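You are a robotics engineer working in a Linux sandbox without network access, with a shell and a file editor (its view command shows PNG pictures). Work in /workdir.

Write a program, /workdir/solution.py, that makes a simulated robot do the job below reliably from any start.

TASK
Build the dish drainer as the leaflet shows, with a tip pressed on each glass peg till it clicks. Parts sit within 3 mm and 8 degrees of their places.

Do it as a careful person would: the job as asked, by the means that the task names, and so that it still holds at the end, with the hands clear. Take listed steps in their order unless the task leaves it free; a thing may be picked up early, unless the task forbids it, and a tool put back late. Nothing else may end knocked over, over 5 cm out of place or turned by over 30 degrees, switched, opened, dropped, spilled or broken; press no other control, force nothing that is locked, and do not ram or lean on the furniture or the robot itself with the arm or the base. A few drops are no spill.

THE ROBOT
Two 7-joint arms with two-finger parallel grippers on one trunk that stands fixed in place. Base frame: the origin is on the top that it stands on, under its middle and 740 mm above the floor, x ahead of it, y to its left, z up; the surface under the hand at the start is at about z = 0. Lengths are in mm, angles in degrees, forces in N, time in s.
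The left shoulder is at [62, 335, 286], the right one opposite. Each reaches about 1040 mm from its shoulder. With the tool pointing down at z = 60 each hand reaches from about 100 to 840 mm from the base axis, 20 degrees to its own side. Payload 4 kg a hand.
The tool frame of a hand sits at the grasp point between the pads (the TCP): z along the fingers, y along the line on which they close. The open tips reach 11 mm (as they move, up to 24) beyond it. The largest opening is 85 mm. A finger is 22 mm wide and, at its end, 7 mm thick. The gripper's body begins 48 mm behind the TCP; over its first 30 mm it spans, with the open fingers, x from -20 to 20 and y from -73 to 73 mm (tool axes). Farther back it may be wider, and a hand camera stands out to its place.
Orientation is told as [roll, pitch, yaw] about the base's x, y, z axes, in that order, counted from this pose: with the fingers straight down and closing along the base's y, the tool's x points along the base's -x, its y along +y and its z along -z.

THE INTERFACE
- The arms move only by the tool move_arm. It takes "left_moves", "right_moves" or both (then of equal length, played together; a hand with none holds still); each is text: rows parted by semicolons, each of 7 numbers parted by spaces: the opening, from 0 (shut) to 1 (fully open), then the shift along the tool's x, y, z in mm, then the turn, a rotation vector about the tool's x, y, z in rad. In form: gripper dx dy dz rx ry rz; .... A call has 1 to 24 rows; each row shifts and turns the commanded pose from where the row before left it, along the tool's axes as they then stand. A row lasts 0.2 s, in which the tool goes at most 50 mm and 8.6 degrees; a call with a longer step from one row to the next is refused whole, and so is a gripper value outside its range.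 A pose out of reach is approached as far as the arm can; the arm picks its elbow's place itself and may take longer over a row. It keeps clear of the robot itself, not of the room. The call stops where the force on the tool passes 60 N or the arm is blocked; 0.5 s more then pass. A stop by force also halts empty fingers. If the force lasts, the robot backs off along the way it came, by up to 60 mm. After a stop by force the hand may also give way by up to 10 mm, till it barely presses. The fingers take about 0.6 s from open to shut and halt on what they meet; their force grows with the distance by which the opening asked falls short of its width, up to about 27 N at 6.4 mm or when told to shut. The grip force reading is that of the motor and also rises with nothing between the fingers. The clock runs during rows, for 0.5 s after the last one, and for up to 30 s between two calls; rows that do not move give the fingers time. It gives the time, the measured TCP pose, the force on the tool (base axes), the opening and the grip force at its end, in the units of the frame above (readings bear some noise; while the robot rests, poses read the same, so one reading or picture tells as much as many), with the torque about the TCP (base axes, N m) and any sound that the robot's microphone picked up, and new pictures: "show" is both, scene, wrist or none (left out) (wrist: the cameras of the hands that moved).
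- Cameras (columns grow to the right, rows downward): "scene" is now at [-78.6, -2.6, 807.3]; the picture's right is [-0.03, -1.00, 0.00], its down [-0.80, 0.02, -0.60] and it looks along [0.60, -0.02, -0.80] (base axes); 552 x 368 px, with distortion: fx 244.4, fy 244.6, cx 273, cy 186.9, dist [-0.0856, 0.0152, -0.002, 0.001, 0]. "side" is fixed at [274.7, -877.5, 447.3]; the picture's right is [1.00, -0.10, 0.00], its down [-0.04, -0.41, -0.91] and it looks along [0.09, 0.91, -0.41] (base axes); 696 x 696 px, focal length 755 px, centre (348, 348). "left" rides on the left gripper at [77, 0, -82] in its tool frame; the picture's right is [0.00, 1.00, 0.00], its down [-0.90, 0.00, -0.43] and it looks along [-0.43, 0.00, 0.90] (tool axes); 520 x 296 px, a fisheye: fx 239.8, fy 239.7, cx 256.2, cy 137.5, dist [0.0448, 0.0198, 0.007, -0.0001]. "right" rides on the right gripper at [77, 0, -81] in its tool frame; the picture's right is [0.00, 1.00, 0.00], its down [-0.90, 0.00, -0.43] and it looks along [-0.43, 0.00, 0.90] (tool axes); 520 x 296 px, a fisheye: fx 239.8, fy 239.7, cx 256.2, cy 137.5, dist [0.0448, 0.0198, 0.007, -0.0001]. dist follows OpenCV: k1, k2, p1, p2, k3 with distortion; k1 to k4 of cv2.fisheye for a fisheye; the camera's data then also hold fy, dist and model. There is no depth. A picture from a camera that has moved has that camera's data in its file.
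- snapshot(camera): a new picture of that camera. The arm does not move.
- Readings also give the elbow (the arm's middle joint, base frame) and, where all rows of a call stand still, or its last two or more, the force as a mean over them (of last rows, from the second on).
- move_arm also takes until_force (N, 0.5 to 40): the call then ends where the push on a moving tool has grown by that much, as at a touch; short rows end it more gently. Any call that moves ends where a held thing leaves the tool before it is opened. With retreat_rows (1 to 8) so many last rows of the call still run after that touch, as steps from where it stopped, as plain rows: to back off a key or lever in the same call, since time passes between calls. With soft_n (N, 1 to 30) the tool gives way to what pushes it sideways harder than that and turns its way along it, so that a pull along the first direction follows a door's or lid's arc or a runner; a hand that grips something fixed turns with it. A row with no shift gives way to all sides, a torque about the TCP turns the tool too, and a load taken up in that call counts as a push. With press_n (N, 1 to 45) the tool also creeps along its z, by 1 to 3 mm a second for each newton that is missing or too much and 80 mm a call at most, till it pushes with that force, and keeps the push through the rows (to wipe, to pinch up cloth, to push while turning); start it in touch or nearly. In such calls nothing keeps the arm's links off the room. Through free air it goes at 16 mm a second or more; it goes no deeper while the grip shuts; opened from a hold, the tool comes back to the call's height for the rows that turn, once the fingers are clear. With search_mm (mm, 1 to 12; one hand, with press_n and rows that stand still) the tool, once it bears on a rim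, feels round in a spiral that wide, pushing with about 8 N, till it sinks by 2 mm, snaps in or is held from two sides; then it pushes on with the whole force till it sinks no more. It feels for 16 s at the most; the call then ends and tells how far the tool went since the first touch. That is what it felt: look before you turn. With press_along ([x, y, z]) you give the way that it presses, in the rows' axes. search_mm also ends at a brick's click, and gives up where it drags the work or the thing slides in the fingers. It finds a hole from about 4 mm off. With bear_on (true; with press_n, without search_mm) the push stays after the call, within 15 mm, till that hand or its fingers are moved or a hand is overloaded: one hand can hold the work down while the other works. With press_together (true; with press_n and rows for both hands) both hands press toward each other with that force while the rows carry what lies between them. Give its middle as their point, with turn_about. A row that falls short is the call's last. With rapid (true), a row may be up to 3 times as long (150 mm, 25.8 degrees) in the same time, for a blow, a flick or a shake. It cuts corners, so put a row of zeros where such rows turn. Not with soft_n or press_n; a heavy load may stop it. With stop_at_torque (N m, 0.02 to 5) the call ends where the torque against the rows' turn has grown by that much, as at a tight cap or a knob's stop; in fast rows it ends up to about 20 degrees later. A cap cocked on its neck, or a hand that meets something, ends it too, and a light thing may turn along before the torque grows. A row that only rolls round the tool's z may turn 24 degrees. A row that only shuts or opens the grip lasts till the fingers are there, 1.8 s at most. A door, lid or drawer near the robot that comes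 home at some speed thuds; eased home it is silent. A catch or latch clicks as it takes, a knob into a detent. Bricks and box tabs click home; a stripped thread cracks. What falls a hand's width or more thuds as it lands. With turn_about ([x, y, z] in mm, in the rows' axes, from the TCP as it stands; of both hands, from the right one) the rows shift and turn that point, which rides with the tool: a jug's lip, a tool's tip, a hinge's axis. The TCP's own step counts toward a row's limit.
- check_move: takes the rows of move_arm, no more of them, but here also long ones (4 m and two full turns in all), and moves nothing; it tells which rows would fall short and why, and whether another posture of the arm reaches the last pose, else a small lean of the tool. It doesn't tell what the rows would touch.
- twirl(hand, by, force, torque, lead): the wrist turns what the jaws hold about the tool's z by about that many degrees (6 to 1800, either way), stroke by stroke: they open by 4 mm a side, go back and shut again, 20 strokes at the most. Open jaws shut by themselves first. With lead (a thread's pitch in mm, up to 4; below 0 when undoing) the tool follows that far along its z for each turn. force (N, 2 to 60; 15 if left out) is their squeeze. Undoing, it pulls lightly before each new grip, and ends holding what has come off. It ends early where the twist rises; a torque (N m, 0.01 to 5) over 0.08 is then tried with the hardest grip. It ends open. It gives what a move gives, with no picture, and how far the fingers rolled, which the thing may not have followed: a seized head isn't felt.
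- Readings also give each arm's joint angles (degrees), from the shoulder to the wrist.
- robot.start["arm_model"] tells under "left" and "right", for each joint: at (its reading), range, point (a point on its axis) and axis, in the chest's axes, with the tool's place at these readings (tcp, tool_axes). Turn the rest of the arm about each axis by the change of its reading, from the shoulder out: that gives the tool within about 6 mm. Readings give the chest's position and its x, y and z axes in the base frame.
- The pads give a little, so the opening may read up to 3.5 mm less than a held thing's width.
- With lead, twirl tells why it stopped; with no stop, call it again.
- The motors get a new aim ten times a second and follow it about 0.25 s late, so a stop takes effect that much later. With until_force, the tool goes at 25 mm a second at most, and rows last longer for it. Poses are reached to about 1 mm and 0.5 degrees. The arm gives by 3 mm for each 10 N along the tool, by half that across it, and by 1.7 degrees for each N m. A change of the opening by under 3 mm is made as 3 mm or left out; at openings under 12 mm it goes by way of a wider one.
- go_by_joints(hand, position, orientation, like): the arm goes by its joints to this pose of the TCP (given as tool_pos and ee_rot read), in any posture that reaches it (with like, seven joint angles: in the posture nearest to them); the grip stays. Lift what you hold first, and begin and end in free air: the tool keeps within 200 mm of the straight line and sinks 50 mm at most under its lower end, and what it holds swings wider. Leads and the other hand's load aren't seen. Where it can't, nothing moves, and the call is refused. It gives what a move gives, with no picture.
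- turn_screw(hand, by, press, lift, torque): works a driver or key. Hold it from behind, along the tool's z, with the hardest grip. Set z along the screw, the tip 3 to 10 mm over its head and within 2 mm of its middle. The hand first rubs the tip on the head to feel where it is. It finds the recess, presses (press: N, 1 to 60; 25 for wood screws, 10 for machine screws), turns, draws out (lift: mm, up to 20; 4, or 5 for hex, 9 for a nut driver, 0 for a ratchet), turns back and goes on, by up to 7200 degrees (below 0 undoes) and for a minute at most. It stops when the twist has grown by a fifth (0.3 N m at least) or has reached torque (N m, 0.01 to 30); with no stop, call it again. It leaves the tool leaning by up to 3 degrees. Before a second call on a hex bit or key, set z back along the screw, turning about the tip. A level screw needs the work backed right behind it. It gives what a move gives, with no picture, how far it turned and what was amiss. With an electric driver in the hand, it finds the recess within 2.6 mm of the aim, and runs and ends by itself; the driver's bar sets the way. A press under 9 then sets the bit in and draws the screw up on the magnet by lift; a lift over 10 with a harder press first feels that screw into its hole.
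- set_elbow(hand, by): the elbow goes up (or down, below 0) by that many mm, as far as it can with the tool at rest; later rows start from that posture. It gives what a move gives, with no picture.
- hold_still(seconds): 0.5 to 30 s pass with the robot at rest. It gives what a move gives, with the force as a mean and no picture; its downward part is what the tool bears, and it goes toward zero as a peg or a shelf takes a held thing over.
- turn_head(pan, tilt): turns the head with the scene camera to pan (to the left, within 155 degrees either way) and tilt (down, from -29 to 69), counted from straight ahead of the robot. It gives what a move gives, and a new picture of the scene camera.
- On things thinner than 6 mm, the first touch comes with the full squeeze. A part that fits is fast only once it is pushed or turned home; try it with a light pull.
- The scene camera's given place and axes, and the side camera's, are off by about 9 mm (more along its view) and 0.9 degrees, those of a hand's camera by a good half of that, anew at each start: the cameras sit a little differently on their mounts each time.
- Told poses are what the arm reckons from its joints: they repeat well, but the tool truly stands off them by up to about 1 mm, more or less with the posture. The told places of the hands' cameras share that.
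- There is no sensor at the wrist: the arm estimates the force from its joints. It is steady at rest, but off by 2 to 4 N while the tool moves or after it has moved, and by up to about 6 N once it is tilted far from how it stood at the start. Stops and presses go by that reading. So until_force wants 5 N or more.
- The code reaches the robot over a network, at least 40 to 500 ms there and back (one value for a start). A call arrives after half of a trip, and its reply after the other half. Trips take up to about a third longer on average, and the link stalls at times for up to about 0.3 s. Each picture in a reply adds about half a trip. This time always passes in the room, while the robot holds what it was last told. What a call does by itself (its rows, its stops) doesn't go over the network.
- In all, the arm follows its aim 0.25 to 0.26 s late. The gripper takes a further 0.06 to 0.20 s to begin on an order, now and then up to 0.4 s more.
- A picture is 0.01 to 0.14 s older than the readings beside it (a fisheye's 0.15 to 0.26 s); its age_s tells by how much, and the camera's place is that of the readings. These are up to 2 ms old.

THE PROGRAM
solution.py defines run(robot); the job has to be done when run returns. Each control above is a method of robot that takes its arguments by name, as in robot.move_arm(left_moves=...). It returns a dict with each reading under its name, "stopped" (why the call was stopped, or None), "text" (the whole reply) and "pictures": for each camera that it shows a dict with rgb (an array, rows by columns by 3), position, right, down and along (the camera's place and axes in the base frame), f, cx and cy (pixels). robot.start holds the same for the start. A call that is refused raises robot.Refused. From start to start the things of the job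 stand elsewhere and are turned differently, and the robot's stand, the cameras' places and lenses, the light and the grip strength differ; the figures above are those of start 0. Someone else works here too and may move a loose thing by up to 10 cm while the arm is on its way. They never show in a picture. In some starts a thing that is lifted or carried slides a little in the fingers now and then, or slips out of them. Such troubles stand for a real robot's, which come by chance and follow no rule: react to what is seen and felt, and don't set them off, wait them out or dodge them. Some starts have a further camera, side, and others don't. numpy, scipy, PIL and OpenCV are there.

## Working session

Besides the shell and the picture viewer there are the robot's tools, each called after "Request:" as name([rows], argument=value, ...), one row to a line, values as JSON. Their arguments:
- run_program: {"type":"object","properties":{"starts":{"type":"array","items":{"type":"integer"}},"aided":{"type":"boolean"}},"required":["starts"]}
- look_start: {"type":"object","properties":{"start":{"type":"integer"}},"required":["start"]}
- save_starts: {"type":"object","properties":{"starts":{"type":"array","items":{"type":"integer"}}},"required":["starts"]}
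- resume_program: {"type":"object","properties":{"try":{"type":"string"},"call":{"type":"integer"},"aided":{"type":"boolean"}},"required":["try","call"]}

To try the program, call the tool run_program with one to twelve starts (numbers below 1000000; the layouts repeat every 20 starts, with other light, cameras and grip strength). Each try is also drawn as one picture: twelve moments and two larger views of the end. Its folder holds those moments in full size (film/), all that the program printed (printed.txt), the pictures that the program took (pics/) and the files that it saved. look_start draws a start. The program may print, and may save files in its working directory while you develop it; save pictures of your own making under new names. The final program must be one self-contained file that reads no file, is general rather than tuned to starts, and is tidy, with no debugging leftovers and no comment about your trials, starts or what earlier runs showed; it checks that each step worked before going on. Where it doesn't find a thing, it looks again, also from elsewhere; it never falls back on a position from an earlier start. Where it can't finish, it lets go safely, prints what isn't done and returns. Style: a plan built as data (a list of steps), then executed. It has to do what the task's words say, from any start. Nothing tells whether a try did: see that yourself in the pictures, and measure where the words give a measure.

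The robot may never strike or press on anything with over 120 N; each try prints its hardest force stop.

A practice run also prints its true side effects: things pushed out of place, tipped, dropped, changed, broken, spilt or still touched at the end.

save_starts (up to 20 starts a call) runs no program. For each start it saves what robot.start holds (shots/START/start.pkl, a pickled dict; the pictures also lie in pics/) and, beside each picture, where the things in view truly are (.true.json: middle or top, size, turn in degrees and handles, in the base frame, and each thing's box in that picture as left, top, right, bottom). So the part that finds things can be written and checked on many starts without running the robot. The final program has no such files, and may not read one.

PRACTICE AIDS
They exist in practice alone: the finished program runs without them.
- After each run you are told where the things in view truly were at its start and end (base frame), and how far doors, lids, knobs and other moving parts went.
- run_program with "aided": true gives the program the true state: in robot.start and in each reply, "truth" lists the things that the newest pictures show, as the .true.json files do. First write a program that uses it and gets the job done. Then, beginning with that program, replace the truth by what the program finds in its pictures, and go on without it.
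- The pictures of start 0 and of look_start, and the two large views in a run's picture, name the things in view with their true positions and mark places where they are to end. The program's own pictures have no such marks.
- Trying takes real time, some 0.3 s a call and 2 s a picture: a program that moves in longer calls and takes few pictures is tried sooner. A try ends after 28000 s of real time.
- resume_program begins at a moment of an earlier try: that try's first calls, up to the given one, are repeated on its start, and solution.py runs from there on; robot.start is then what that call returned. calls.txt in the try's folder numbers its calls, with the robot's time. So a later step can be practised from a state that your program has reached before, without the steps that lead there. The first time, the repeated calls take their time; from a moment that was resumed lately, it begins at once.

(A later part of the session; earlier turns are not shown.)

```bash
cd /workdir && cat src/c_vision.py src/f_paths.py
```

```text
# ---------------------------------------------------------------- pictures and model fitting


class Frame:
    """A pose that is being estimated, with what was expected of it (spreads in mm and degrees, own axes)."""

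    def __init__(self, T, mm=1.0, degrees=1.0):
        self.T, self.expected = T.copy(), T.copy()
        self.spread = np.r_[np.ones(3) * mm, np.radians(np.ones(3) * degrees)]


def chained(frames):
    T = np.eye(4)
    for frame in frames:
        T = T @ frame.T
    return T


Body = namedtuple("Body", "model chain")


class View:
    """A picture with its lens. The chain leads from the base to the camera; robot: the bodies of it in view."""

    def __init__(self, picture, chain, robot):
        self.chain, self.robot = chain, robot
        self.rgb = np.ascontiguousarray(picture["rgb"])
        self.smooth = cv2.GaussianBlur(self.rgb.astype(np.float32), (0, 0), 0.6)
        self.focal = np.array([picture["f"], picture.get("fy", picture["f"])])
        self.middle = np.array([picture["cx"], picture["cy"]])
        self.dist = np.array(picture.get("dist", np.zeros(5)), float)
        self.fisheye = picture.get("model") == "fisheye"
        self.size = np.array(self.rgb.shape[1::-1])

    @property
    def T(self):
        return chained(self.chain)

    def bent(self, xy):
        """The lens's distortion of ideal picture coordinates."""
        r2, k = (xy ** 2).sum(-1, keepdims=True), self.dist
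        if self.fisheye:
            return xy * (1 + r2 * (k[0] + r2 * (k[1] + r2 * (k[2] + r2 * k[3]))))
        r2 = np.minimum(r2, 3.0)
        return (xy * (1 + r2 * (k[0] + r2 * (k[1] + r2 * k[4])))
                + 2 * xy * (xy * k[[3, 2]]).sum(-1, keepdims=True) + r2 * k[[3, 2]])

    def pixels(self, points):
        p = carry(inverse(self.T), points)
        if self.fisheye:
            off = np.linalg.norm(p[..., :2], axis=-1, keepdims=True) + 1e-9
            xy = p[..., :2] / off * np.arctan2(off, p[..., 2:])
        else:
            xy = p[..., :2] / np.maximum(p[..., 2:], 1e-3)
        return self.bent(xy) * self.focal + self.middle

    def rays(self, pixels):
        target = (np.asarray(pixels, float) - self.middle) / self.focal
        xy = target.copy()
        for _ in range(12):
            xy += 0.8 * (target - self.bent(xy))
        if self.fisheye:
            angle = np.linalg.norm(xy, axis=-1, keepdims=True) + 1e-9
            local = np.concatenate([xy * np.sin(angle) / angle, np.cos(angle)], -1)
        else:
            local = unit(np.concatenate([xy, np.ones_like(xy[..., :1])], -1))
        return local @ self.T[:3, :3].T

    def on_level(self, pixels, z):
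        """Where the rays through these pixels meet a level plane."""
        rays, eye = self.rays(pixels), self.T[:3, 3]
        return eye + rays * (z - eye[2]) / np.minimum(rays[..., 2:], -1e-3)

    def inside(self, pixels, margin=3):
        return ((pixels >= margin) & (pixels <= self.size - 1 - margin)).all(-1)

    def colours(self, pixels):
        flat = pixels.reshape(-1, 2).astype(np.float32)
        flat = np.pad(flat, ((0, 256 - len(flat) % 256), (0, 0))).reshape(-1, 256, 2)
        found = cv2.remap(self.smooth, flat, None, cv2.INTER_CUBIC, borderMode=cv2.BORDER_REPLICATE)
        return found.reshape(-1, 3)[:pixels.size // 2].reshape(*pixels.shape[:-1], 3)


def placed(bodies):
    return Model.joined([body.model.at(chained(body.chain)) for body in bodies])


def expected_colours(scene, eye, rays):
    _, index, normal = scene.cast(eye, rays)
    colour = np.where(index[:, None] < 0, np.nan, scene.colour[index])
    return colour * (0.68 + 0.32 * normal[:, 2:].clip(0, 1))


# Shadows make brightness a poor guide, so colours are compared with most of it taken out.
SHADING = np.eye(3) - 0.65 / 3


class Edges:
    """The edges that a body should show in a view, each with the change of colour across it."""

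    def __init__(self, view, body, scene, spacing=3.0):
        self.view, self.body = view, body
        T, eye = chained(body.chain), view.T[:3, 3]
        points, tangents = body.model.at(T).outline(eye, spacing / view.focal[0])
        pixels = view.pixels(points)
        keep = view.inside(pixels)
        points, tangents, pixels = points[keep], tangents[keep], pixels[keep]
        keep = scene.cast(eye, unit(points - eye))[0] > np.linalg.norm(points - eye, axis=1) - 0.5
        points, tangents, pixels = points[keep], tangents[keep], pixels[keep]
        normals = unit(view.pixels(points + 0.1 * tangents) - pixels)[:, ::-1] * (1, -1)
        sides = view.rays(np.vstack([pixels + d * normals for d in (-1.8, -0.4, 0.4, 1.8)]))
        colours = expected_colours(scene, eye, sides).reshape(4, -1, 3)
        step, wide_step = colours[2] - colours[1], colours[3] - colours[0]
        keep = (np.linalg.norm(step, axis=1) > 28) & ((unit(step) * wide_step).sum(1) > 22)
        self.local = carry(inverse(T), points[keep])
        self.normals, self.change = normals[keep], unit(step[keep] @ SHADING)
        self.found, self.weight = pixels[keep], np.zeros(keep.sum())

    def points(self):
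        return carry(chained(self.body.chain), self.local)

    def search(self, reach):
        """Finds each edge in the picture, within so many pixels of its expected place."""
        pixels = self.view.pixels(self.points())
        offsets = np.arange(-reach - 1, reach + 1.01, 0.5)
        profile = self.view.colours(pixels[:, None] + offsets[:, None] * self.normals[:, None])
        slope = (profile[:, 2:] - profile[:, :-2]) @ SHADING
        fitting = np.einsum("nkc,nc->nk", slope, self.change)
        fitting *= fitting > 0.45 * np.linalg.norm(slope, axis=2)
        before, middle, after = fitting[:, :-2], fitting[:, 1:-1], fitting[:, 2:]
        offsets = offsets[2:-2]
        peaks = middle * ((middle >= before) & (middle > after))
        k = (np.sqrt(peaks) * np.exp(-0.5 * (offsets / reach) ** 2)).argmax(1)
        row = np.arange(len(k))
        bend = before[row, k] - 2 * middle[row, k] + after[row, k] - 1e-6
        fine = (0.25 * (before[row, k] - after[row, k]) / bend).clip(-0.25, 0.25)
        self.found = pixels + (offsets[k] + fine)[:, None] * self.normals
        self.weight = ((peaks[row, k] - 1) / 4).clip(0, 1)

    def errors(self):
        return ((self.view.pixels(self.points()) - self.found) * self.normals).sum(1)

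    def slopes(self, free):
        """How each error changes with each free frame's six numbers."""
        points = self.points()
        moved = self.view.pixels(points[:, None] + 0.01 * np.eye(3)) - self.view.pixels(points)[:, None]
        by_point = np.einsum("nkp,np->nk", moved, self.normals) / 0.01
        result = np.zeros((len(points), len(free), 6))
        for chain, sign in ((self.body.chain, 1), (self.view.chain, -1)):
            for depth, frame in enumerate(chain):
                if frame in free:
                    T = chained(chain[:depth + 1])
                    result[:, free.index(frame)] += sign * np.hstack(
                        [by_point @ T[:3, :3], np.cross(points - T[:3, 3], by_point) @ T[:3, :3]])
        return result.reshape(len(points), 6 * len(free))

    def confirmed(self, within=1.0):
        return (self.weight > 0.15) & (abs(self.errors()) < within)


Sight = namedtuple("Sight", "view bodies others")
EDGE_NOISE = 0.7


def fit(sights, free, reaches=(6, 3, 2), spacing=3.0):
    """Moves the free frames till the bodies' edges lie on those in the pictures. Returns the edges."""
    precision = np.concatenate([1 / frame.spread ** 2 for frame in free])
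    for reach in reaches:
        groups = []
        for sight in sights:
            scene = placed(sight.bodies + sight.others)
            groups += [Edges(sight.view, body, scene, spacing) for body in sight.bodies]
        for edges in groups:
            edges.search(reach)
        slopes = np.vstack([edges.slopes(free) for edges in groups])
        errors = np.concatenate([edges.errors() for edges in groups])
        weight = np.concatenate([edges.weight for edges in groups]) / EDGE_NOISE ** 2
        strayed = np.concatenate([twist_of(inverse(frame.expected) @ frame.T) for frame in free])
        step = np.zeros(len(precision))
        for scale in np.geomspace(reach / 2, max(0.45, reach / 6), 6):
            trust = weight / (1 + ((errors + slopes @ step) / scale) ** 2)
            step = -np.linalg.solve(slopes.T @ (slopes * trust[:, None]) + np.diag(precision),
                                    slopes.T @ (trust * errors) + precision * strayed)
        for frame, twist in zip(free, step.reshape(-1, 6)):
            frame.T = frame.T @ from_twist(twist)
    return groups


def agreement(groups, within=1.0):
    """The share of the expected edges that the pictures confirm."""
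    confirmed = np.concatenate([edges.confirmed(within) for edges in groups])
    return confirmed.sum() / max(len(confirmed), 12)
# ---------------------------------------------------------------- choosing postures and travelling between them

# A path is a list of tool poses, each with the fingers' opening there.
Option = namedtuple("Option", "path cost")
Reach = namedtuple("Reach", "arm path joints cost")
FINGER_ROOM, HAND_ROOM, ARM_ROOM, TRAVEL_ROOM = 0.7, 3.0, 15.0, 18.0
CLEAR_HEIGHT = 165.0


def raised(T, by):
    return shift(z=by) @ T


def backed(T, by):
    return T @ shift(z=-by)


def hand_room(path, solids):
    """Spare room round the hand along a path; below zero where it would touch."""
    stops = [path[0]]
    for (start, _), (end, opening) in zip(path, path[1:]):
        count = int(gap_between(start, end)[0] / 12) + 1
        stops += [(start + (end - start) * (k + 1) / count, opening) for k in range(count)]
    room = np.inf
    for T, opening in sorted(stops, key=lambda stop: stop[0][2, 3]):
        fingers, rest = hand_balls(opening)
        balls = np.vstack([fingers + (0, 0, 0, FINGER_ROOM), rest + (0, 0, 0, HAND_ROOM)])
        room = min(room, ball_gap(balls_at(T, balls), solids))
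        if room < 0:
            break
    return room


def roomy(options, solids, least=0.0):
    """The options that the hand has room for, the tight ones made dearer."""
    rooms = [hand_room(option.path, solids) for option in options]
    return [Option(option.path, option.cost + 0.6 / (1 + room)) for option, room in zip(options, rooms) if room >= least]


class Mover:
    """Finds postures that an arm can take without touching anything, and brings it there."""

    def __init__(self, rig, scene):
        self.rig, self.scene = rig, scene

    def reach(self, arm, options, start):
        """The cheapest way for an arm to follow one of the options, coming from a posture; or None."""
        if not options:
            return None
        kin, solids = arm.kin, self.scene.obstacles(apart_from=arm)
        seeds = np.array([kin.seeds(option.path[0][0]) for option in options])
        tries = seeds.shape[1]
        joints, good, strain, stages = seeds.reshape(-1, 7), True, 0, []
        for k in range(len(options[0].path)):
            targets = np.repeat([option.path[k][0] for option in options], tries, 0)
            joints, reached = kin.solve(targets, joints, *((0.0, 6) if k else (0.5, 24)))
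            good, strain = good & reached, np.maximum(strain, kin.strain(joints)[0])
            stages.append(joints)
        stages = np.stack(stages, 1)
        costs = np.repeat([option.cost for option in options], tries) + strain + 0.25 * abs(stages[:, 0] - start).max(1)
        for k in sorted(np.nonzero(good)[0], key=lambda k: costs[k]):
            if all(ball_gap(kin.link_balls(points), solids) > ARM_ROOM for points in kin.forward(stages[k])[0]):
                return Reach(arm, options[k // tries].path, stages[k], costs[k])
        return None

    def reaches(self, options):
        """The way of each empty hand to follow one of the options, the cheapest first."""
        found = [self.reach(arm, options, arm.joints) for arm in self.rig.arms if arm.load is None]
        return sorted(filter(None, found), key=lambda reach: reach.cost + self.changeover(reach.arm))

    def carried(self, arm):
        """The hand and its load as balls in the tool's frame."""
        balls = list(hand_balls(arm.opening))
        if arm.load:
            balls.append(balls_at(arm.load.T, arm.load.kind.skin))
        return np.vstack(balls)

    def swing_is_clear(self, arm, start, end, room):
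        count = int(np.degrees(abs(end - start).max()) / 5) + 4
        points, _, tools = arm.kin.forward(np.linspace(start, end, count))
        other = as_solids(self.rig.other(arm).balls())
        solids = Model.joined([self.scene.obstacles(), other])
        around = Model.joined([self.scene.obstacles(apart_from=arm), other])
        hand = self.carried(arm)
        return all(ball_gap(balls_at(tool, hand), solids) > room and ball_gap(arm.kin.link_balls(p), around) > 5
                   for p, tool in zip(points, tools))

    def heights(self, arm, T, joints):
        """This pose and higher ones, each with its posture."""
        balls = balls_at(T, self.carried(arm))
        lowest = (balls[:, 2] - balls[:, 3]).min()
        result = [(T, joints)]
        for level in (CLEAR_HEIGHT - 70, CLEAR_HEIGHT, CLEAR_HEIGHT + 70):
            if level > lowest + 15:
                higher = raised(T, level - lowest)
                found, reached = arm.kin.solve(higher[None], result[-1][1][None], rounds=10)
                if not reached[0] or ball_gap(balls_at(higher, hand_balls(arm.opening)[1]), self.scene.obstacles()) < 0:
                    break
                result.append((higher, found[0]))
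        return result

    def route(self, arm, T, joints):
        """A pose to rise to, postures to swing through, and the pose to come down from."""
        ends = sorted(itertools.product(self.heights(arm, arm.T, arm.joints), self.heights(arm, T, joints)),
                      key=lambda pair: pair[0][0][2, 3] + pair[1][0][2, 3])
        for room in (TRAVEL_ROOM, TRAVEL_ROOM / 3):
            for (up, start), (down, end) in ends:
                if self.swing_is_clear(arm, start, end, room):
                    return up, [start, end], down
            for (up, start), (down, end) in (ends[-1], ends[0]):
                for share in (0.5, 0.2, 0.8):
                    via = start + share * (end - start)
                    via[1:6] = np.radians([5, np.degrees(via[2]) / 2, 85, 0, 80])
                    if self.swing_is_clear(arm, start, via, room) and self.swing_is_clear(arm, via, end, room):
                        return up, [start, via, end], down
        raise Setback(f"the {arm.name} arm has no free way to its goal")

    def stages(self, arm, start, end):
        """Cuts a joint move into pieces that each keep near to a straight line."""
        places = arm.kin.forward(np.linspace(start, end, 9))[2][:, :3, 3]
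        astray = np.linalg.norm(places - np.linspace(places[0], places[-1], 9), axis=1).max()
        if astray < 130 and places[:, 2].min() > min(places[0, 2], places[-1, 2]) - 30:
            return [end]
        return self.stages(arm, start, (start + end) / 2) + self.stages(arm, (start + end) / 2, end)

    def go(self, reach):
        """Brings an arm to the start of its path, with the other one out of the way."""
        self.park(self.rig.other(reach.arm))
        self.travel(reach.arm, reach.path[0][0], reach.joints[0])

    def travel(self, arm, T, joints):
        """Brings the tool to a pose in free air, in the given posture."""
        up, postures, down = self.route(arm, T, joints)
        if up[2, 3] > arm.T[2, 3] + 1:
            self.expect(arm, arm.glide(up))
        steps = [q for a, b in zip(postures, postures[1:]) for q in self.stages(arm, a, b)]
        for q in steps[:-1]:
            self.expect(arm, arm.swing(q, arm.kin.forward(q[None])[2][0]))
        self.expect(arm, arm.swing(steps[-1], down))
        if down is not T:
            self.expect(arm, arm.glide(T))
        if gap_between(arm.T, T)[0] > 6:
            raise Setback(f"the {arm.name} arm fell short of its goal")

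    def expect(self, arm, stopped):
        """Checks a move through free air."""
        arm.check_load()
        if stopped:
            raise Setback(f"the {arm.name} arm was stopped: {stopped}")

    def rise(self, arm):
        """Lifts a hand clear of the parts."""
        top = self.heights(arm, arm.T, arm.joints)[:3][-1][0]
        if top[2, 3] > arm.T[2, 3] + 1:
            self.expect(arm, arm.glide(top))

    def set_fingers(self, arm, opening):
        """Opens or narrows an empty hand, higher up if it has no room for that here."""
        if hand_room([(arm.T, max(opening, arm.opening))], self.scene.obstacles()) < 5:
            self.rise(arm)
        if abs(arm.opening - opening) > 1.5:
            arm.grip(opening)

    def parking(self, arm):
        return np.radians([10 * arm.kin.sense * np.sign(arm.kin.foot[1]), -18, 0, 72, 0, 58, 0])

    def parked(self, arm):
        return abs(arm.joints - self.parking(arm)).max() < 0.3

    def changeover(self, arm):
        """The cost of getting the other arm out of this one's way."""
        return 0 if self.parked(self.rig.other(arm)) else 0.4

    def park(self, arm):
        if not self.parked(arm):
            self.travel(arm, arm.kin.forward(self.parking(arm)[None])[2][0], self.parking(arm))
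```

```bash
cd /workdir && cat src/e_scene.py
```

```text
# ---------------------------------------------------------------- what is where

SKY = np.array([0, 0, 1e5])
CLOSE, IN_RANGE, IN_SIGHT = 230.0, 400.0, 560.0
PRESENT = 0.5
Hint = namedtuple("Hint", "spot colour weight")


def hinged(T, about, mm, degrees):
    """A chain of frames for a pose, whose first frame is free about another pose."""
    return [Frame(about, mm, degrees), Frame(inverse(about) @ T)]


def ground_under(points, solids):
    """The height of the topmost solid at each point's place."""
    rays = unit(points * (1, 1, 0) - SKY)
    return (SKY[2] + solids.cast(SKY, rays)[0] * rays[:, 2]).clip(0, 130)


def settled(kind, rest, T, solids):
    """The pose in which a part comes to lie on the solids near this one, on that side, leaning if it must."""
    middle, heading = carry(T, kind.middle), T[:3, :3] @ rest[0, :3]
    T = pose(middle, axes_along(Z, heading)) @ rest
    points = carry(T, kind.hull) - middle
    core = carry(T, kind.hull.clip(kind.hull.min(0) + 2.5, kind.hull.max(0) - 2.5))
    need = ground_under(core, solids) - (points + middle)[:, 2]
    lean = (-0.3, 0.3) if kind.size > 50 else (0, 0)
    lift, a, b = linprog([1, 0, 0], -np.column_stack([np.ones(len(points)), points[:, :2]]), -need,
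                         bounds=[(None, None), lean, lean]).x
    return shift(*middle + lift * Z) @ from_twist([0, 0, 0, b, -a, 0]) @ shift(*-middle) @ T


def level_grid(xs, ys, z, step):
    return np.stack(np.meshgrid(np.arange(*xs, step), np.arange(*ys, step), [z], indexing="ij"), -1)[:, :, 0] * 1.0


def match_kit(view, hiding, step=6):
    """The kit's rough pose from its look from above, and how well that matches."""
    def signs(rgb):
        rgb = rgb + 8.0
        return np.float32(np.stack([2 * np.log(rgb[..., 2] / rgb[..., 0]).clip(-0.7, 0.3),
                                    np.log(rgb.mean(-1)).clip(4.3, 6)], -1))

    spots = level_grid((-210, 150), (-460, 460), TRAY_FLOOR, step)
    pattern = signs(expected_colours(Model.joined([KIT, TABLE]), SKY, unit(spots - SKY).reshape(-1, 3)))
    pattern = ((pattern - pattern.mean(0)) / pattern.std(0)).reshape(*spots.shape[:2], 2)
    area, eye = level_grid((-300, 1000), (-1000, 1000), TRAY_FLOOR, step), view.T[:3, 3]
    pixels = view.pixels(area)
    shown = view.inside(pixels) & (hiding.cast(eye, unit(area - eye).reshape(-1, 3))[1] < 0).reshape(area.shape[:2])
    seen = signs(view.colours(pixels))
    seen = np.float32((seen - seen[shown].mean(0)) / seen[shown].std(0) * shown[..., None])
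    found = []
    for yaw in range(-45, 46, 3):
        cells = np.float32((carry(turn(Z, yaw), area) - area[0, 0]) / step)
        scores = cv2.matchTemplate(cv2.remap(seen, cells[..., 1], cells[..., 0], cv2.INTER_LINEAR), pattern, cv2.TM_CCORR)
        place = area[np.unravel_index(scores.argmax(), scores.shape)] - spots[0, 0]
        found.append((scores.max(), turn(Z, yaw) @ shift(*place)))
    return max(found, key=lambda pair: pair[0])[1]


class Part:
    """One part. Its chain ends in its pose, and the first frame tells how freely that may be set right."""

    def __init__(self, kind, chain, seen_from=0.0, standing=False, slot=None):
        self.kind, self.chain, self.seen_from, self.standing, self.slot = kind, chain, seen_from, standing, slot
        self.home = False

    @classmethod
    def lying(cls, kind, T, seen_from=np.inf, play=1):
        lean = 0.5 * play
        return cls(kind, hinged(T, shift(*carry(T, kind.middle)), (8, 8, 0.3 * play), (lean, lean, 15)), seen_from)

    @classmethod
    def in_stand(cls, kind, T):
        degrees = {PEG: (1, 1, 0.1), HOOP: (2.5, 0.3, 0.5), DIVIDER: (0.4, 2, 1.5)}[kind]
        return cls(kind, hinged(T, T, (1.5, 1.5, 0.3), degrees), standing=True)

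    @classmethod
    def in_slot(cls, slot, T, play=0.2):
        degrees = {PEG: 1, TIP: 1, HOOP: (2.5, 0.3, 0.3), DIVIDER: (0.5, 1.5, 1)}.get(slot.kind, 0.3)
        return cls(slot.kind, hinged(T, T, (0.5, 0.5, play), degrees), standing=True, slot=slot)

    @classmethod
    def held(cls, kind, T, grasp, play=1):
        """A part between the fingers; its chain starts at the tool."""
        pinch = shift(z=finger_end(grasp.width) - 10)
        return cls(kind, hinged(T, pinch, (1.2 * play, 0.3, 0.7 * play), (grasp.play, 1.5 * play, 0.5)))

    @property
    def T(self):
        return chained(self.chain)

    @property
    def middle(self):
        return carry(self.T, self.kind.middle)

    @property
    def body(self):
        return Body(self.kind.model, self.chain)


class Scene:
    """The kit, the parts, and whatever else was seen on the table."""

    def __init__(self, rig):
        self.rig, self.kit, self.parts = rig, None, []
        self.clutter, self.hints = np.zeros((0, 4)), []

    def loose(self, kind=None):
        return [part for part in self.parts if part.slot is None and kind in (None, part.kind)]

    def missing(self):
        """The kinds of which not all parts are accounted for."""
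        known = [part.kind for part in self.parts + [arm.load for arm in self.rig.arms if arm.load]]
        return [kind for kind in KINDS if known.count(kind) < kind.count]

    def stocked(self, kinds=KINDS):
        """The parts that come in stands, as they are when none has been taken."""
        return [Part.in_stand(kind, self.kit.T @ shift(*xy, MAT_TOP)) for kind in kinds for xy in STANDS.get(kind, ())]

    def niches(self, kind):
        """A part of this kind for each vacant stand or slot that it may have dropped into."""
        parts = self.stocked([kind]) + [Part.in_slot(slot, self.goal(slot), 3) for slot in PLAN
                                        if slot.kind is kind and all(map(self.fitted, slot.hosts))]
        return [part for part in parts if self.nearest(kind, part.middle, 15) is None]

    def nearest(self, kind, spot, within):
        return min((part for part in self.parts if part.kind is kind and np.linalg.norm(part.middle - spot) < within),
                   key=lambda part: np.linalg.norm(part.middle - spot), default=None)

    def supports(self, without=()):
        """What a part can lie on."""
        return Model.joined([KIT.at(self.kit.T), TABLE.at(self.kit.T)] + [
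            part.kind.model.at(part.T) for part in self.parts if part.slot and part not in without])

    def obstacles(self, without=(), apart_from=None):
        return Model.joined(
            [KIT.at(self.kit.T), TABLE.at(self.kit.T), ROOM.at(self.kit.T), TRUNK]
            + ([as_solids(self.clutter)] if len(self.clutter) else [])
            + [arm.kin.column() for arm in self.rig.arms if arm is not apart_from]
            + [part.kind.model.at(part.T) for part in self.parts if part not in without])

    def sight(self, view, bodies):
        """These bodies in a view, with all else that it shows."""
        others = [Body(model, [self.kit]) for model in (TRAY, BOARD, TABLE, ROOM)] + [Body(TRUNK, [])]
        others += [part.body for part in self.parts] + view.robot
        return Sight(view, bodies, [other for other in others if not any(
            other.model is body.model and other.chain[-1:] == body.chain[-1:] for body in bodies)])

    def refine(self, part, views, reaches=(5, 3, 2)):
        return fit([self.sight(view, [part.body]) for view in views], part.chain[:1], reaches, 2.0)

    def visible(self, view, part):
        """The share of a part that nothing hides from a view."""
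        points, eye = carry(part.T, part.kind.hull), view.T[:3, 3]
        distance = placed(self.sight(view, [part.body]).others).cast(eye, unit(points - eye))[0]
        return np.mean(view.inside(view.pixels(points), 1) & (distance > np.linalg.norm(points - eye, axis=1) - 4))

    def confirm(self, part, view, least=PRESENT):
        """Fits a part to the view if that shows it where it is thought to be."""
        before = part.chain[0].T
        if agreement(self.refine(part, [view]), 1.2) > least:
            return True
        part.chain[0].T = before
        return False

    def fitted(self, name):
        return next((part for part in self.parts if part.slot and part.slot.name == name), None)

    def goal(self, slot):
        """Where a slot's part belongs, going by the tray and by the parts that take it."""
        T = self.kit.T @ slot.place
        if not slot.hosts:
            return T
        hosts, points = [self.fitted(name) for name in slot.hosts], carry(T, slot.kind.hull)
        due = [self.kit.T @ host.slot.place for host in hosts]
        moved = np.array([carry(host.kind.nearest(host.T, D) @ inverse(D), points) for host, D in zip(hosts, due)])
        nearest = np.argmin([host.kind.model.at(D).clearance(points) for host, D in zip(hosts, due)], 0)
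        moved = moved[nearest, np.arange(len(points))]
        spin = Rotation.align_vectors(moved - moved.mean(0), points - points.mean(0))[0].as_matrix()
        return pose(moved.mean(0), spin) @ shift(*-points.mean(0)) @ T

    def update(self, view, study=None):
        """Checks the parts that lie about against a view, and finds missing ones. Near ones are studied afresh."""
        restudied = []
        for part in self.loose():
            distance, before = np.linalg.norm(part.middle - view.T[:3, 3]), part.chain[0].T
            if part is not study and (part.standing or distance > IN_RANGE or self.visible(view, part) < 0.75):
                continue
            if not self.confirm(part, view):
                self.parts.remove(part)
            elif part is study and not part.standing or distance < CLOSE < part.seen_from:
                self.parts.remove(part)
                restudied.append(part)
                part.seen_from = distance
            elif distance > part.seen_from > 0:
                part.chain[0].T = before
        for kind in self.missing():
            for part in self.niches(kind):
                if (kind in self.missing() and np.linalg.norm(part.middle - view.T[:3, 3]) < IN_RANGE
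                        and self.visible(view, part) > 0.45 and self.confirm(part, view, 0.65)):
                    self.parts.append(part)
        if self.missing():
            self.discover(view)
        for part in restudied:
            if part.kind in self.missing() and self.nearest(part.kind, part.middle, 14) is None:
                self.parts.append(part)

    def discover(self, view):
        """Adds the parts that explain the view's stray patches of colour; notes patches that want a better look."""
        ground = Ground(view, placed(self.sight(view, []).others))
        self.note_clutter(ground)
        for colour in (TEAL, BAMBOO, CREAM):
            evidence = ground.evidence(colour)
            for _ in range(8 if colour == TEAL else 4):
                kinds = [kind for kind in self.missing() if kind.colour == colour]
                patch, area, spot = ground.largest_patch(evidence) if kinds else (None, 0, None)
                if area < (70 if colour == TEAL else 450):
                    break
                kinds = [kind for kind in kinds if area < 1.5 * kind.size ** 2]
                part, covered = None, patch
                if np.linalg.norm(spot - view.T[:3, 3]) < IN_RANGE:
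                    part, covered = self.explain(Matcher(view, evidence, patch), kinds)
                evidence[covered] = 0
                if part:
                    self.parts.append(part)
                elif kinds:
                    self.hints.append(Hint(spot, colour, min(area / 200 if colour == TEAL else area / 2000, 1)))

    def explain(self, matcher, kinds):
        """The part that best accounts for a patch, or None, and the pixels that this deals with."""
        view, supports, patch = matcher.view, self.supports(), matcher.patch
        guesses = [(score, kind, rest, T) for kind in kinds for rest in kind.rests
                   for score, T in matcher.guesses(kind, rest, supports)]
        guesses.sort(key=lambda guess: -guess[0])
        tried = []
        for score, kind, rest, T in guesses[:6]:
            if score < max(0.75 * guesses[0][0], 0.25 * matcher.evidence[patch].sum()):
                break
            if self.visible(view, Part(kind, [Frame(T)])) < 0.75:
                if tried:
                    continue
                break
            part, hits = self.lay(kind, rest, T, view, supports)
            covered = matcher.silhouette(kind, part.T)
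            inside = matcher.evidence[covered]
            if hits.sum() > PRESENT * max(len(hits), 12) and inside.sum() > 0:
                tried.append((inside.sum(), 2 * hits.sum() - len(hits), rest is kind.rests[0], part, covered))
        if not tried:
            return None, patch
        most_filled, most_edges = (max(max(entry[k] for entry in tried), 1) for k in (0, 1))
        *_, part, covered = max(tried, key=lambda t: 2 * t[0] / most_filled + t[1] / most_edges + 0.1 * t[2])
        return part, cv2.dilate(np.uint8(covered), np.ones((5, 5))) > 0

    def lay(self, kind, rest, T, view, supports):
        """Fits a part that lies on the supports, or else on something unknown. Tells which edges are confirmed."""
        distance = np.linalg.norm(carry(T, kind.middle) - view.T[:3, 3])
        for reaches in ((6, 4), (2,)):
            part = Part.lying(kind, settled(kind, rest, T, supports), distance)
            hits, T = self.refine(part, [view], reaches)[0].confirmed(), part.T
        if kind.size > 50 and hits.sum() < 0.8 * len(hits):
            propped = Part.lying(kind, T, distance, play=12)
            more = self.refine(propped, [view], (8, 5, 3, 2))[0].confirmed()
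            if more.sum() > hits.sum() + 0.15 * len(hits):
                return propped, more
        return part, hits

    def note_clutter(self, ground):
        """Things that are no part of the kit, told by their red, become obstacles."""
        row, column = np.nonzero(ground.evidence(RED) > 0)
        if len(row):
            spots = ground.view.on_level(np.column_stack([column, row]), 16)
            self.clutter = np.pad(thinned(np.vstack([self.clutter[:, :3], spots]), 25), ((0, 0), (0, 1)), constant_values=20)


class Ground:
    """The parts of a view that should show the bare tray, board or table, and what else they show."""

    def __init__(self, view, scene):
        self.view = view
        pixels = np.stack(np.meshgrid(*(np.arange(1, n + 2, 3) for n in view.size)), -1)
        distance, index, _ = scene.cast(view.T[:3, 3], view.rays(pixels).reshape(-1, 3))
        self.distance, index = (cv2.resize(np.float32(layer.reshape(pixels.shape[:2])), None, fx=3, fy=3,
                                           interpolation=cv2.INTER_NEAREST)[:view.size[1], :view.size[0]]
                                for layer in (distance, index))
        tray, kit = len(TRAY.kind), len(KIT.kind)
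        self.open = self.shrunk((index >= 0) & (index <= kit), 5) & (self.distance < IN_SIGHT)
        self.tray, self.rim = (~self.shrunk(~where, 5) for where in ((index >= 0) & (index < tray), index == tray))
        self.mat, self.table = index == tray + 1, ~self.shrunk(index != kit, 5)
        self.red, self.green, self.blue = np.log(view.smooth + 6).transpose(2, 0, 1)

    @staticmethod
    def shrunk(mask, size):
        return cv2.erode(np.uint8(mask), np.ones((size, size))) > 0

    @staticmethod
    def excess(values, where, usual, spread):
        """By how much the values stand out from those round about on a surface."""
        level = usual
        for limit in (4 * spread, spread):
            weight = np.float32(where & (abs(values - level) < limit))
            total, count = (cv2.blur(cv2.blur(layer, (45, 45)), (45, 45)) for layer in (values * weight, weight))
            level = (total + 0.01 * usual) / (count + 0.01)
        return values - level

    def drilled(self):
        """Above zero round small dark holes on the table, by which a rail shows where its colour does not."""
        ring = cv2.circle(np.zeros((13, 13), np.uint8), (6, 6), 6, 1)
        holes = (cv2.erode(self.green, ring) - self.green > 0.45) & self.table & self.open
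        if not holes.any():
            return -1.0
        radius = int(9 * self.view.focal[0] / np.median(self.distance[holes]))
        disc = cv2.getStructuringElement(cv2.MORPH_ELLIPSE, (2 * radius + 1,) * 2)
        return np.where(cv2.erode(cv2.dilate(np.uint8(holes), disc, iterations=3), disc, iterations=2), 0.03, -1.0)

    def evidence(self, colour):
        """For each pixel, from -1 to 1, whether it has this colour; 0 where the view cannot tell."""
        yellow = self.green - self.blue
        if colour == TEAL:
            score = (self.green - self.red - 0.17) / 0.1
        elif colour == RED:
            score = (self.red - self.green - 0.6) / 0.1
        else:
            over_wood = self.excess(yellow, self.table & self.open, 0.36, 0.06)
            if colour == BAMBOO:
                score = np.where(self.table, np.maximum(over_wood - 0.075, self.drilled()), yellow - 0.33) / 0.04
                score = np.minimum(score, (self.red - self.green) / 0.05) * ~self.rim
            else:
                usual = np.median(self.green[self.mat]) if self.mat.any() else 5.0
                over_mat = self.excess(self.green, self.mat, usual, 0.12)
                score = np.where(self.table, (-over_wood - 0.14) / 0.04, (over_mat - 0.18) / 0.08)
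                score = np.minimum(score, (self.red - self.green + 0.1) / 0.05) * ~self.tray
        return np.float32(score.clip(-1, 1) * self.open)

    def largest_patch(self, evidence):
        """The largest patch that speaks for a colour: its pixels, its area in square mm and its place."""
        solid = cv2.morphologyEx(np.uint8(evidence > 0), cv2.MORPH_OPEN, np.ones((4, 4)))
        count, labels = cv2.connectedComponents(cv2.dilate(solid, np.ones((3, 3))) | cv2.dilate(solid, np.ones((15, 15))) & self.rim)
        labels = labels * solid
        scale = np.where(solid, self.distance / self.view.focal[0], 0)
        areas = np.bincount(labels.ravel(), scale.ravel() ** 2, count)
        if count < 2:
            return None, 0, None
        patch = labels == areas.argmax()
        return patch, areas.max(), self.view.on_level(np.argwhere(patch).mean(0)[::-1], 30)


def outline_mask(pixels, shape):
    corners = cv2.convexHull(np.int32(np.round(16 * pixels)))
    return cv2.fillConvexPoly(np.zeros(shape, np.float32), corners, 1.0, shift=4)


class Matcher:
    """Slides a part's silhouette over a patch of colour."""

    def __init__(self, view, evidence, patch):
        self.view, self.evidence, self.patch = view, evidence, patch
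        pixels = np.argwhere(patch)[:, ::-1]
        self.centre, self.span = pixels.mean(0), np.ptp(pixels, axis=0).max()

    def silhouette(self, kind, T):
        return outline_mask(self.view.pixels(carry(T, kind.tinted)), self.evidence.shape) > 0

    def guesses(self, kind, rest, supports):
        """The best places for a part that lies this way, each with its score."""
        tinted = carry(rest, kind.tinted)
        middle = (tinted.min(0) + tinted.max(0)) / 2
        height = middle[2] - carry(rest, kind.hull)[:, 2].min()
        level = height + MAT_TOP
        for _ in range(2):
            level = height + min(ground_under(self.view.on_level(self.centre[None], level), supports)[0], 45)
        spot = self.view.on_level(self.centre, level)
        if self.patch.sum() < 0.3 * self.silhouette(kind, shift(*spot - middle) @ rest).sum():
            return []
        stride = max(1, int(np.ptp(tinted, axis=0).min() * self.view.focal[0] / np.linalg.norm(spot - self.view.T[:3, 3]) / 7))
        coarse, play = cv2.blur(self.evidence, (stride, stride)), self.span // (3 * stride) + 3

        def match(yaw):
            T = shift(*spot) @ turn(Z, yaw) @ shift(*-middle) @ rest
            cells = self.view.pixels(carry(T, kind.tinted)) / stride
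            low = np.floor(cells.min(0))
            size = np.int32(cells.max(0) - low) + 2
            window = np.stack(np.meshgrid(*(np.arange(-play, n + play) for n in size)), -1) + low
            scores = cv2.matchTemplate(cv2.remap(coarse, np.float32(window * stride), None, cv2.INTER_NEAREST),
                                       outline_mask(cells - low, size[::-1]), cv2.TM_CCORR)
            slid = (np.array(np.unravel_index(scores.argmax(), scores.shape))[::-1] - play) * stride
            return scores.max() * stride ** 2, yaw, shift(*self.view.on_level(self.centre + slid, level) - spot) @ T

        on_axis = abs(rest[2, 2]) > 0.9
        if on_axis and kind.round:
            return [match(0)[::2]]
        best = max(match(yaw) for yaw in range(0, 180 if on_axis else 360, 20))
        for step in (10, 5, 2.5, 1.25)[:4 if kind.size > 50 else 1]:
            best = max(best, match(best[1] - step), match(best[1] + step))
        return [best[::2]] + ([] if on_axis else [match(best[1] + 180)[::2]])
```

```bash
cd /workdir && cat src/g_looking.py src/h_choosing.py src/j_job.py
```

```text
# ---------------------------------------------------------------- looking about

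HEAD_TURNS = [(0, 55), (25, 55), (-25, 55), (0, 40), (45, 45), (-45, 45)]
CALIBRATION_VIEWS = [(180, 15), (180, 35), (180, -12), (110, 10), (250, 10), (140, 30), (220, 30), (60, 15)]


def aimed(spot, distance, yaw, pitch):
    """The tool's pose that shows a spot in the middle of the hand's camera."""
    axes = (turn(Z, yaw) @ turn(Y, pitch) @ HAND_DOWN)[:3, :3]
    return pose(spot - axes @ (np.array([77, 0, -82]) + distance * np.array([-0.43, 0, 0.9])), axes)


class Lookout:
    """Finds the kit, sets the cameras right, and searches for parts."""

    def __init__(self, rig, scene, mover):
        self.rig, self.scene, self.mover = rig, scene, mover
        self.unseen = np.zeros((0, 3))

    def kit_bodies(self):
        return [Body(TRAY, [self.scene.kit]), Body(BOARD, [self.scene.kit])]

    def find_kit(self):
        for pan, tilt in HEAD_TURNS:
            view = self.rig.head_view(pan, tilt)
            self.scene.kit = Frame(match_kit(view, placed(view.robot)), (20, 20, 0.5), (0.05, 0.05, 3))
            sight = self.scene.sight(view, self.kit_bodies())
            if agreement(fit([sight], view.chain, (6, 4, 2), 2.0)) > 0.55:
                self.scene.parts = self.scene.stocked()
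                return
        raise Setback("the tray was not found")

    def calibrate(self, arm):
        """Finds how the hand's camera sits on the hand, from several views of the tray. Returns the views."""
        views, first = [], all(other.mount is None for other in self.rig.arms)
        self.mover.set_fingers(arm, FULL_OPENING)
        for yaw, pitch in CALIBRATION_VIEWS:
            path = [(aimed(carry(self.scene.kit.T, (0, 0, 25)), 270, yaw, pitch), FULL_OPENING)]
            reach = self.mover.reach(arm, roomy([Option(path, 0)], self.scene.obstacles()), arm.joints)
            if reach is None:
                continue
            self.mover.go(reach)
            views.append(arm.look())
            if len(views) >= 4 and self.fit_camera(arm, views, first):
                return views
        raise Setback(f"the {arm.name} hand's camera could not be set right")

    def fit_camera(self, arm, views, first):
        start = match_kit(views[0], placed(views[0].robot)) if first else self.scene.kit.T
        kit = Frame(start, (15, 15, 1.5) if first else 0.6, (0.2, 0.2, 3) if first else 0.1)
        arm.mount.T = arm.mount.expected.copy()
        sights = [Sight(view, [Body(TRAY, [kit]), view.robot[0]], [Body(BOARD, [kit])] + view.robot[1:]) for view in views]
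        fit(sights, [kit, arm.mount], (14, 12, 8, 6), 5.0)
        edges = fit(sights, [kit, arm.mount] + [view.chain[0] for view in views], (4, 3, 2, 2))
        if agreement(edges) < 0.65:
            return False
        if first:
            self.scene.kit = Frame(kit.T)
            self.scene.parts = self.scene.stocked()
        arm.error = self.scene.kit.T @ inverse(kit.T)
        for view in views:
            view.chain[0].T = view.chain[0].expected = arm.error @ view.chain[0].T
        return True

    def view_of(self, spot, distance, avoid=()):
        """A view of a spot by the hand that has it easiest, from a side other than those of the given views."""
        options = [Option([(aimed(spot, distance + more, yaw, pitch), FULL_OPENING)], 0.01 * abs(pitch - 18) + more / 100)
                   for yaw in range(0, 360, 45) for pitch in (18, -5, 40) for more in (0, 70)]
        options = [option for option in options if self.shows(option.path[0][0], spot)
                   and all(gap_between(option.path[0][0], view.chain[0].T)[1] > 50 for view in avoid)]
        for reach in self.mover.reaches(roomy(options, self.scene.obstacles(), TRAVEL_ROOM)):
            try:
                self.mover.set_fingers(reach.arm, FULL_OPENING)
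                self.mover.go(reach)
            except Setback:
                continue
            return reach.arm.look()
        return None

    def shows(self, T, spot):
        """Whether nothing that is known stands in the line of sight."""
        eye = carry(T, (77, 0, -82))
        return self.scene.obstacles().cast(eye, unit(spot - eye)[None])[0][0] > np.linalg.norm(spot - eye) - 50

    def take_in(self, view):
        self.scene.update(view)
        eye = view.T[:3, 3]
        distance = np.linalg.norm(self.unseen - eye, axis=1)
        free = placed(self.scene.sight(view, []).others).cast(eye, unit(self.unseen - eye))[0] > distance - 15
        self.unseen = self.unseen[~(free & view.inside(view.pixels(self.unseen), 12) & (distance < 460))]

    def table_spots(self):
        spots = carry(self.scene.kit.T, level_grid((-380, 200), (-680, 700), 30, 40).reshape(-1, 3))
        fixed = Model.joined([ROOM.at(self.scene.kit.T), TRUNK] + [arm.kin.column() for arm in self.rig.arms])
        return spots[(fixed.clearance(spots) > 10) & (spots[:, 0] > 0)]

    def next_spot(self, near, visited):
        """Where a missing part was glimpsed, or else the unseen stretch of the table that is nearest to a spot."""
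        def promise(hint):
            visits = sum(np.linalg.norm(hint.spot - spot) < 60 for spot, _ in visited)
            known = [part.kind.model.at(part.T) for part in self.scene.parts if part.kind.colour == hint.colour]
            if len(self.scene.clutter) and hint.colour != TEAL:
                known.append(as_solids(self.scene.clutter))
            room = Model.joined(known).clearance(hint.spot[None])[0] if known else 60
            return hint.weight * 0.35 ** visits * np.clip(room / 40, 0.1, 1)

        colours = [kind.colour for kind in self.scene.missing()]
        best = max((hint for hint in self.scene.hints if hint.colour in colours), key=promise, default=None)
        if best and promise(best) > 0.2:
            return best.spot
        if not len(self.unseen):
            self.unseen = self.table_spots()
        weight = np.exp(-np.linalg.norm(self.unseen - near, axis=1) / 150)
        apart = np.linalg.norm(self.unseen[:, None] - self.unseen, axis=2)
        best = (np.exp(-(apart / 130) ** 2) @ weight).argmax()
        spot, self.unseen = self.unseen[best], self.unseen[apart[best] > 60]
        return spot

    def search(self, near, views=(), limit=24):
        """Looks over the table, outward from a spot, till every part is accounted for."""
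        self.unseen, visited = self.table_spots(), []
        for view in views:
            self.take_in(view)
        while self.scene.missing() and len(visited) < limit:
            spot = self.next_spot(near, visited)
            view = self.view_of(spot, 260, [view for seen, view in visited if view and np.linalg.norm(seen - spot) < 60][-2:])
            visited.append((spot, view))
            if view:
                self.take_in(view)
        self.scene.hints = []

    def inspect(self, part):
        """A close look at a part, to be sure how it lies."""
        view = self.view_of(part.middle, 190)
        if view:
            self.scene.update(view, part)
        for seen in self.scene.loose(part.kind):
            if np.linalg.norm(seen.middle - part.middle) < 15:
                seen.seen_from = min(seen.seen_from, CLOSE)

    def prepare(self):
        self.find_kit()
        arms = sorted(self.rig.arms, key=lambda arm: -arm.kin.foot[1])
        views = [view for arm in arms for view in self.calibrate(arm)]
        self.search(carry(self.scene.kit.T, (-180, 0, 30)), views)
# ---------------------------------------------------------------- choosing a hand and a grasp

Job = namedtuple("Job", "part grasp pick place cost")
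STANDOFF, LIFT, HOVER, RETREAT = 45.0, 40.0, 14.0, 40.0


def workable(T):
    """Whether the fingers point downward enough and close on a level line."""
    return T[2, 2] < -0.45 and abs(T[2, 1]) < 0.25


def takings(part, grasp):
    return [Option([(backed(T, STANDOFF), grasp.opening), (T, grasp.opening), (T, grasp.width),
                    (raised(T, LIFT), grasp.width)], 0)
            for T in (part.T @ symmetry @ grasp.T for symmetry in part.kind.symmetries) if workable(T)]


def puttings(kind, goals, depth, tool, grasp):
    """The ways to the goals for a part that is held with the tool at this pose in its frame."""
    return [Option([(raised(T, depth + HOVER), grasp.width), (T, grasp.width), (T, grasp.opening),
                    (backed(T, RETREAT), grasp.opening)], 0)
            for T in (goal @ symmetry @ tool for goal in goals for symmetry in kind.symmetries) if workable(T)]


class Chooser:
    def __init__(self, rig, scene, mover):
        self.rig, self.scene, self.mover = rig, scene, mover

    def job(self, part, goals, depth, grasps=None):
        """The cheapest way to take a part and bring it to one of the goals, or None."""
        best, solids = None, self.scene.obstacles(without=[part])
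        for grasp in grasps or part.kind.grasps:
            if best and grasp.cost > best.grasp.cost + 0.25 * best.cost - 0.2:
                break
            takes, puts = takings(part, grasp), puttings(part.kind, goals, depth, grasp.T, grasp)
            takes = puts and roomy(takes, solids)
            puts = takes and roomy(puts, solids)
            for arm in self.rig.arms if puts else ():
                pick = self.mover.reach(arm, takes, arm.joints)
                place = pick and self.mover.reach(arm, puts, pick.joints[-1])
                if place:
                    cost = grasp.cost + pick.cost + place.cost + self.mover.changeover(arm)
                    if best is None or cost < best.cost:
                        best = Job(part, grasp, pick, place, cost)
        return best

    def putting(self, arm, goals, depth):
        """The cheapest way to bring what an arm already holds to one of the goals, or None."""
        puts = puttings(arm.load.kind, goals, depth, inverse(arm.load.T), arm.job.grasp)
        return self.mover.reach(arm, roomy(puts, self.scene.obstacles()), arm.joints)

    def free_places(self, part, rest):
        """A few poses on the tray or the mat where a part has room to lie this way."""
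        kit, solids, places = self.scene.kit.T, self.scene.obstacles(without=[part]), []
        spots = level_grid((-150, 70), (-378, 380), 0, 30).reshape(-1, 3)
        outline = thinned(carry(rest, part.kind.hull) * (1, 1, 0), 4)
        outline = np.vstack([outline + (x, y, 0) for x in (-14, -7, 0, 7, 14) for y in (-14, -7, 0, 7, 14)])
        outline, height = thinned(outline, 2.5), -carry(rest, part.kind.hull)[:, 2].min()
        for spot in sorted(spots, key=lambda spot: np.linalg.norm(spot - (-30, RAIL_Y, 0))):
            for yaw in (0, 90):
                T = kit @ shift(*spot) @ turn(Z, yaw)
                ground = ground_under(carry(T, outline), solids)
                if np.ptp(ground) < 1.5 and ground.max() < TRAY_FLOOR + 2 and np.linalg.norm(T[:2, 3] - part.middle[:2]) > 25:
                    T[2, 3] = ground.mean() + height
                    places += [T @ rest, T @ turn(Z, 180) @ rest]
            if len(places) >= 8:
                break
        return places[::4] if part.kind.round and abs(rest[2, 2]) > 0.9 else places

    def staging(self, part):
        """A way to set a part down where, or as, it is easier to take; or None."""
        jobs = (self.job(part, self.free_places(part, rest), 0) for rest in part.kind.handy)
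        return next(filter(None, jobs), None)
# ---------------------------------------------------------------- carrying out the plan


class Builder:
    def __init__(self, robot):
        self.rig = Rig(robot)
        self.scene = Scene(self.rig)
        self.mover = Mover(self.rig, self.scene)
        self.lookout, self.chooser, self.handler = (
            helper(self.rig, self.scene, self.mover) for helper in (Lookout, Chooser, Handler))
        self.lost_near = None

    def done(self, slot):
        part = self.scene.fitted(slot.name)
        return part is not None and part.home

    def undone(self):
        return [slot for slot in PLAN if not self.done(slot)]

    def carry_out(self, slot):
        """Works on one step till it is done or has failed too often."""
        setbacks = 0
        for _ in range(24):
            if self.done(slot) or setbacks > 6 or not all(map(self.scene.fitted, slot.hosts)):
                return
            try:
                self.clear_hands()
                if not self.advance(slot):
                    return
            except Setback as setback:
                setbacks += 1
                print(f"{slot.name}: {setback}")

    def advance(self, slot):
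        """Does the next thing that a step needs. False if there is nothing left to try."""
        if self.scene.fitted(slot.name):
            self.handler.press_home(self.scene.fitted(slot.name))
            return True
        goal = self.scene.goal(slot)
        if self.scene.missing() and (self.lost_near is not None or not self.scene.loose(slot.kind)):
            near, self.lost_near = goal[:3, 3] if self.lost_near is None else self.lost_near, None
            self.lookout.search(near)
            return bool(self.scene.loose(slot.kind) or self.scene.fitted(slot.name))
        parts = sorted(self.scene.loose(slot.kind), key=lambda part: np.linalg.norm(part.middle - goal[:3, 3]))
        for part in parts:
            if part.seen_from > CLOSE:
                self.lost_near = part.middle
                self.lookout.inspect(part)
                return True
            job = self.chooser.job(part, [goal], slot.depth)
            if job:
                self.lost_near = part.middle
                self.handler.take(job)
                self.lost_near = goal[:3, 3]
                self.handler.insert(job.place, slot)
                return True
        job = next(filter(None, map(self.chooser.staging, parts)), None)
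        if job:
            self.lost_near = job.part.middle
            self.handler.take(job)
            self.handler.set_down(job.place)
        return job is not None

    def clear_hands(self):
        """Puts back what a hand still holds after a setback, or notes where it was lost."""
        for arm in self.rig.arms:
            if arm.load and arm.opening < arm.held_width - 2.5:
                self.lost_near, arm.load = arm.T[:3, 3] * (1, 1, 0.2), None
            elif arm.load:
                place = self.chooser.putting(arm, [arm.job.part.T], 20)
                if place:
                    self.handler.set_down(place)
                else:
                    arm.glide(raised(arm.T, -400), until_force=8)
                    self.lost_near = arm.T[:3, 3]
                    self.handler.let_go(arm)

    def finish(self):
        """Empties the hands and takes them clear."""
        for action in [self.clear_hands] * 2 + [lambda arm=arm: self.mover.park(arm) for arm in self.rig.arms]:
            try:
                action()
            except Setback as setback:
                print(setback)


def run(robot):
    builder = Builder(robot)
    try:
        builder.lookout.prepare()
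        for _ in range(2):
            for slot in builder.undone():
                builder.carry_out(slot)
    except Setback as setback:
        print(setback)
    builder.finish()
    undone = [slot.name for slot in builder.undone()]
    print("Not done: " + ", ".join(undone) if undone else "The dish drainer is built.")
```

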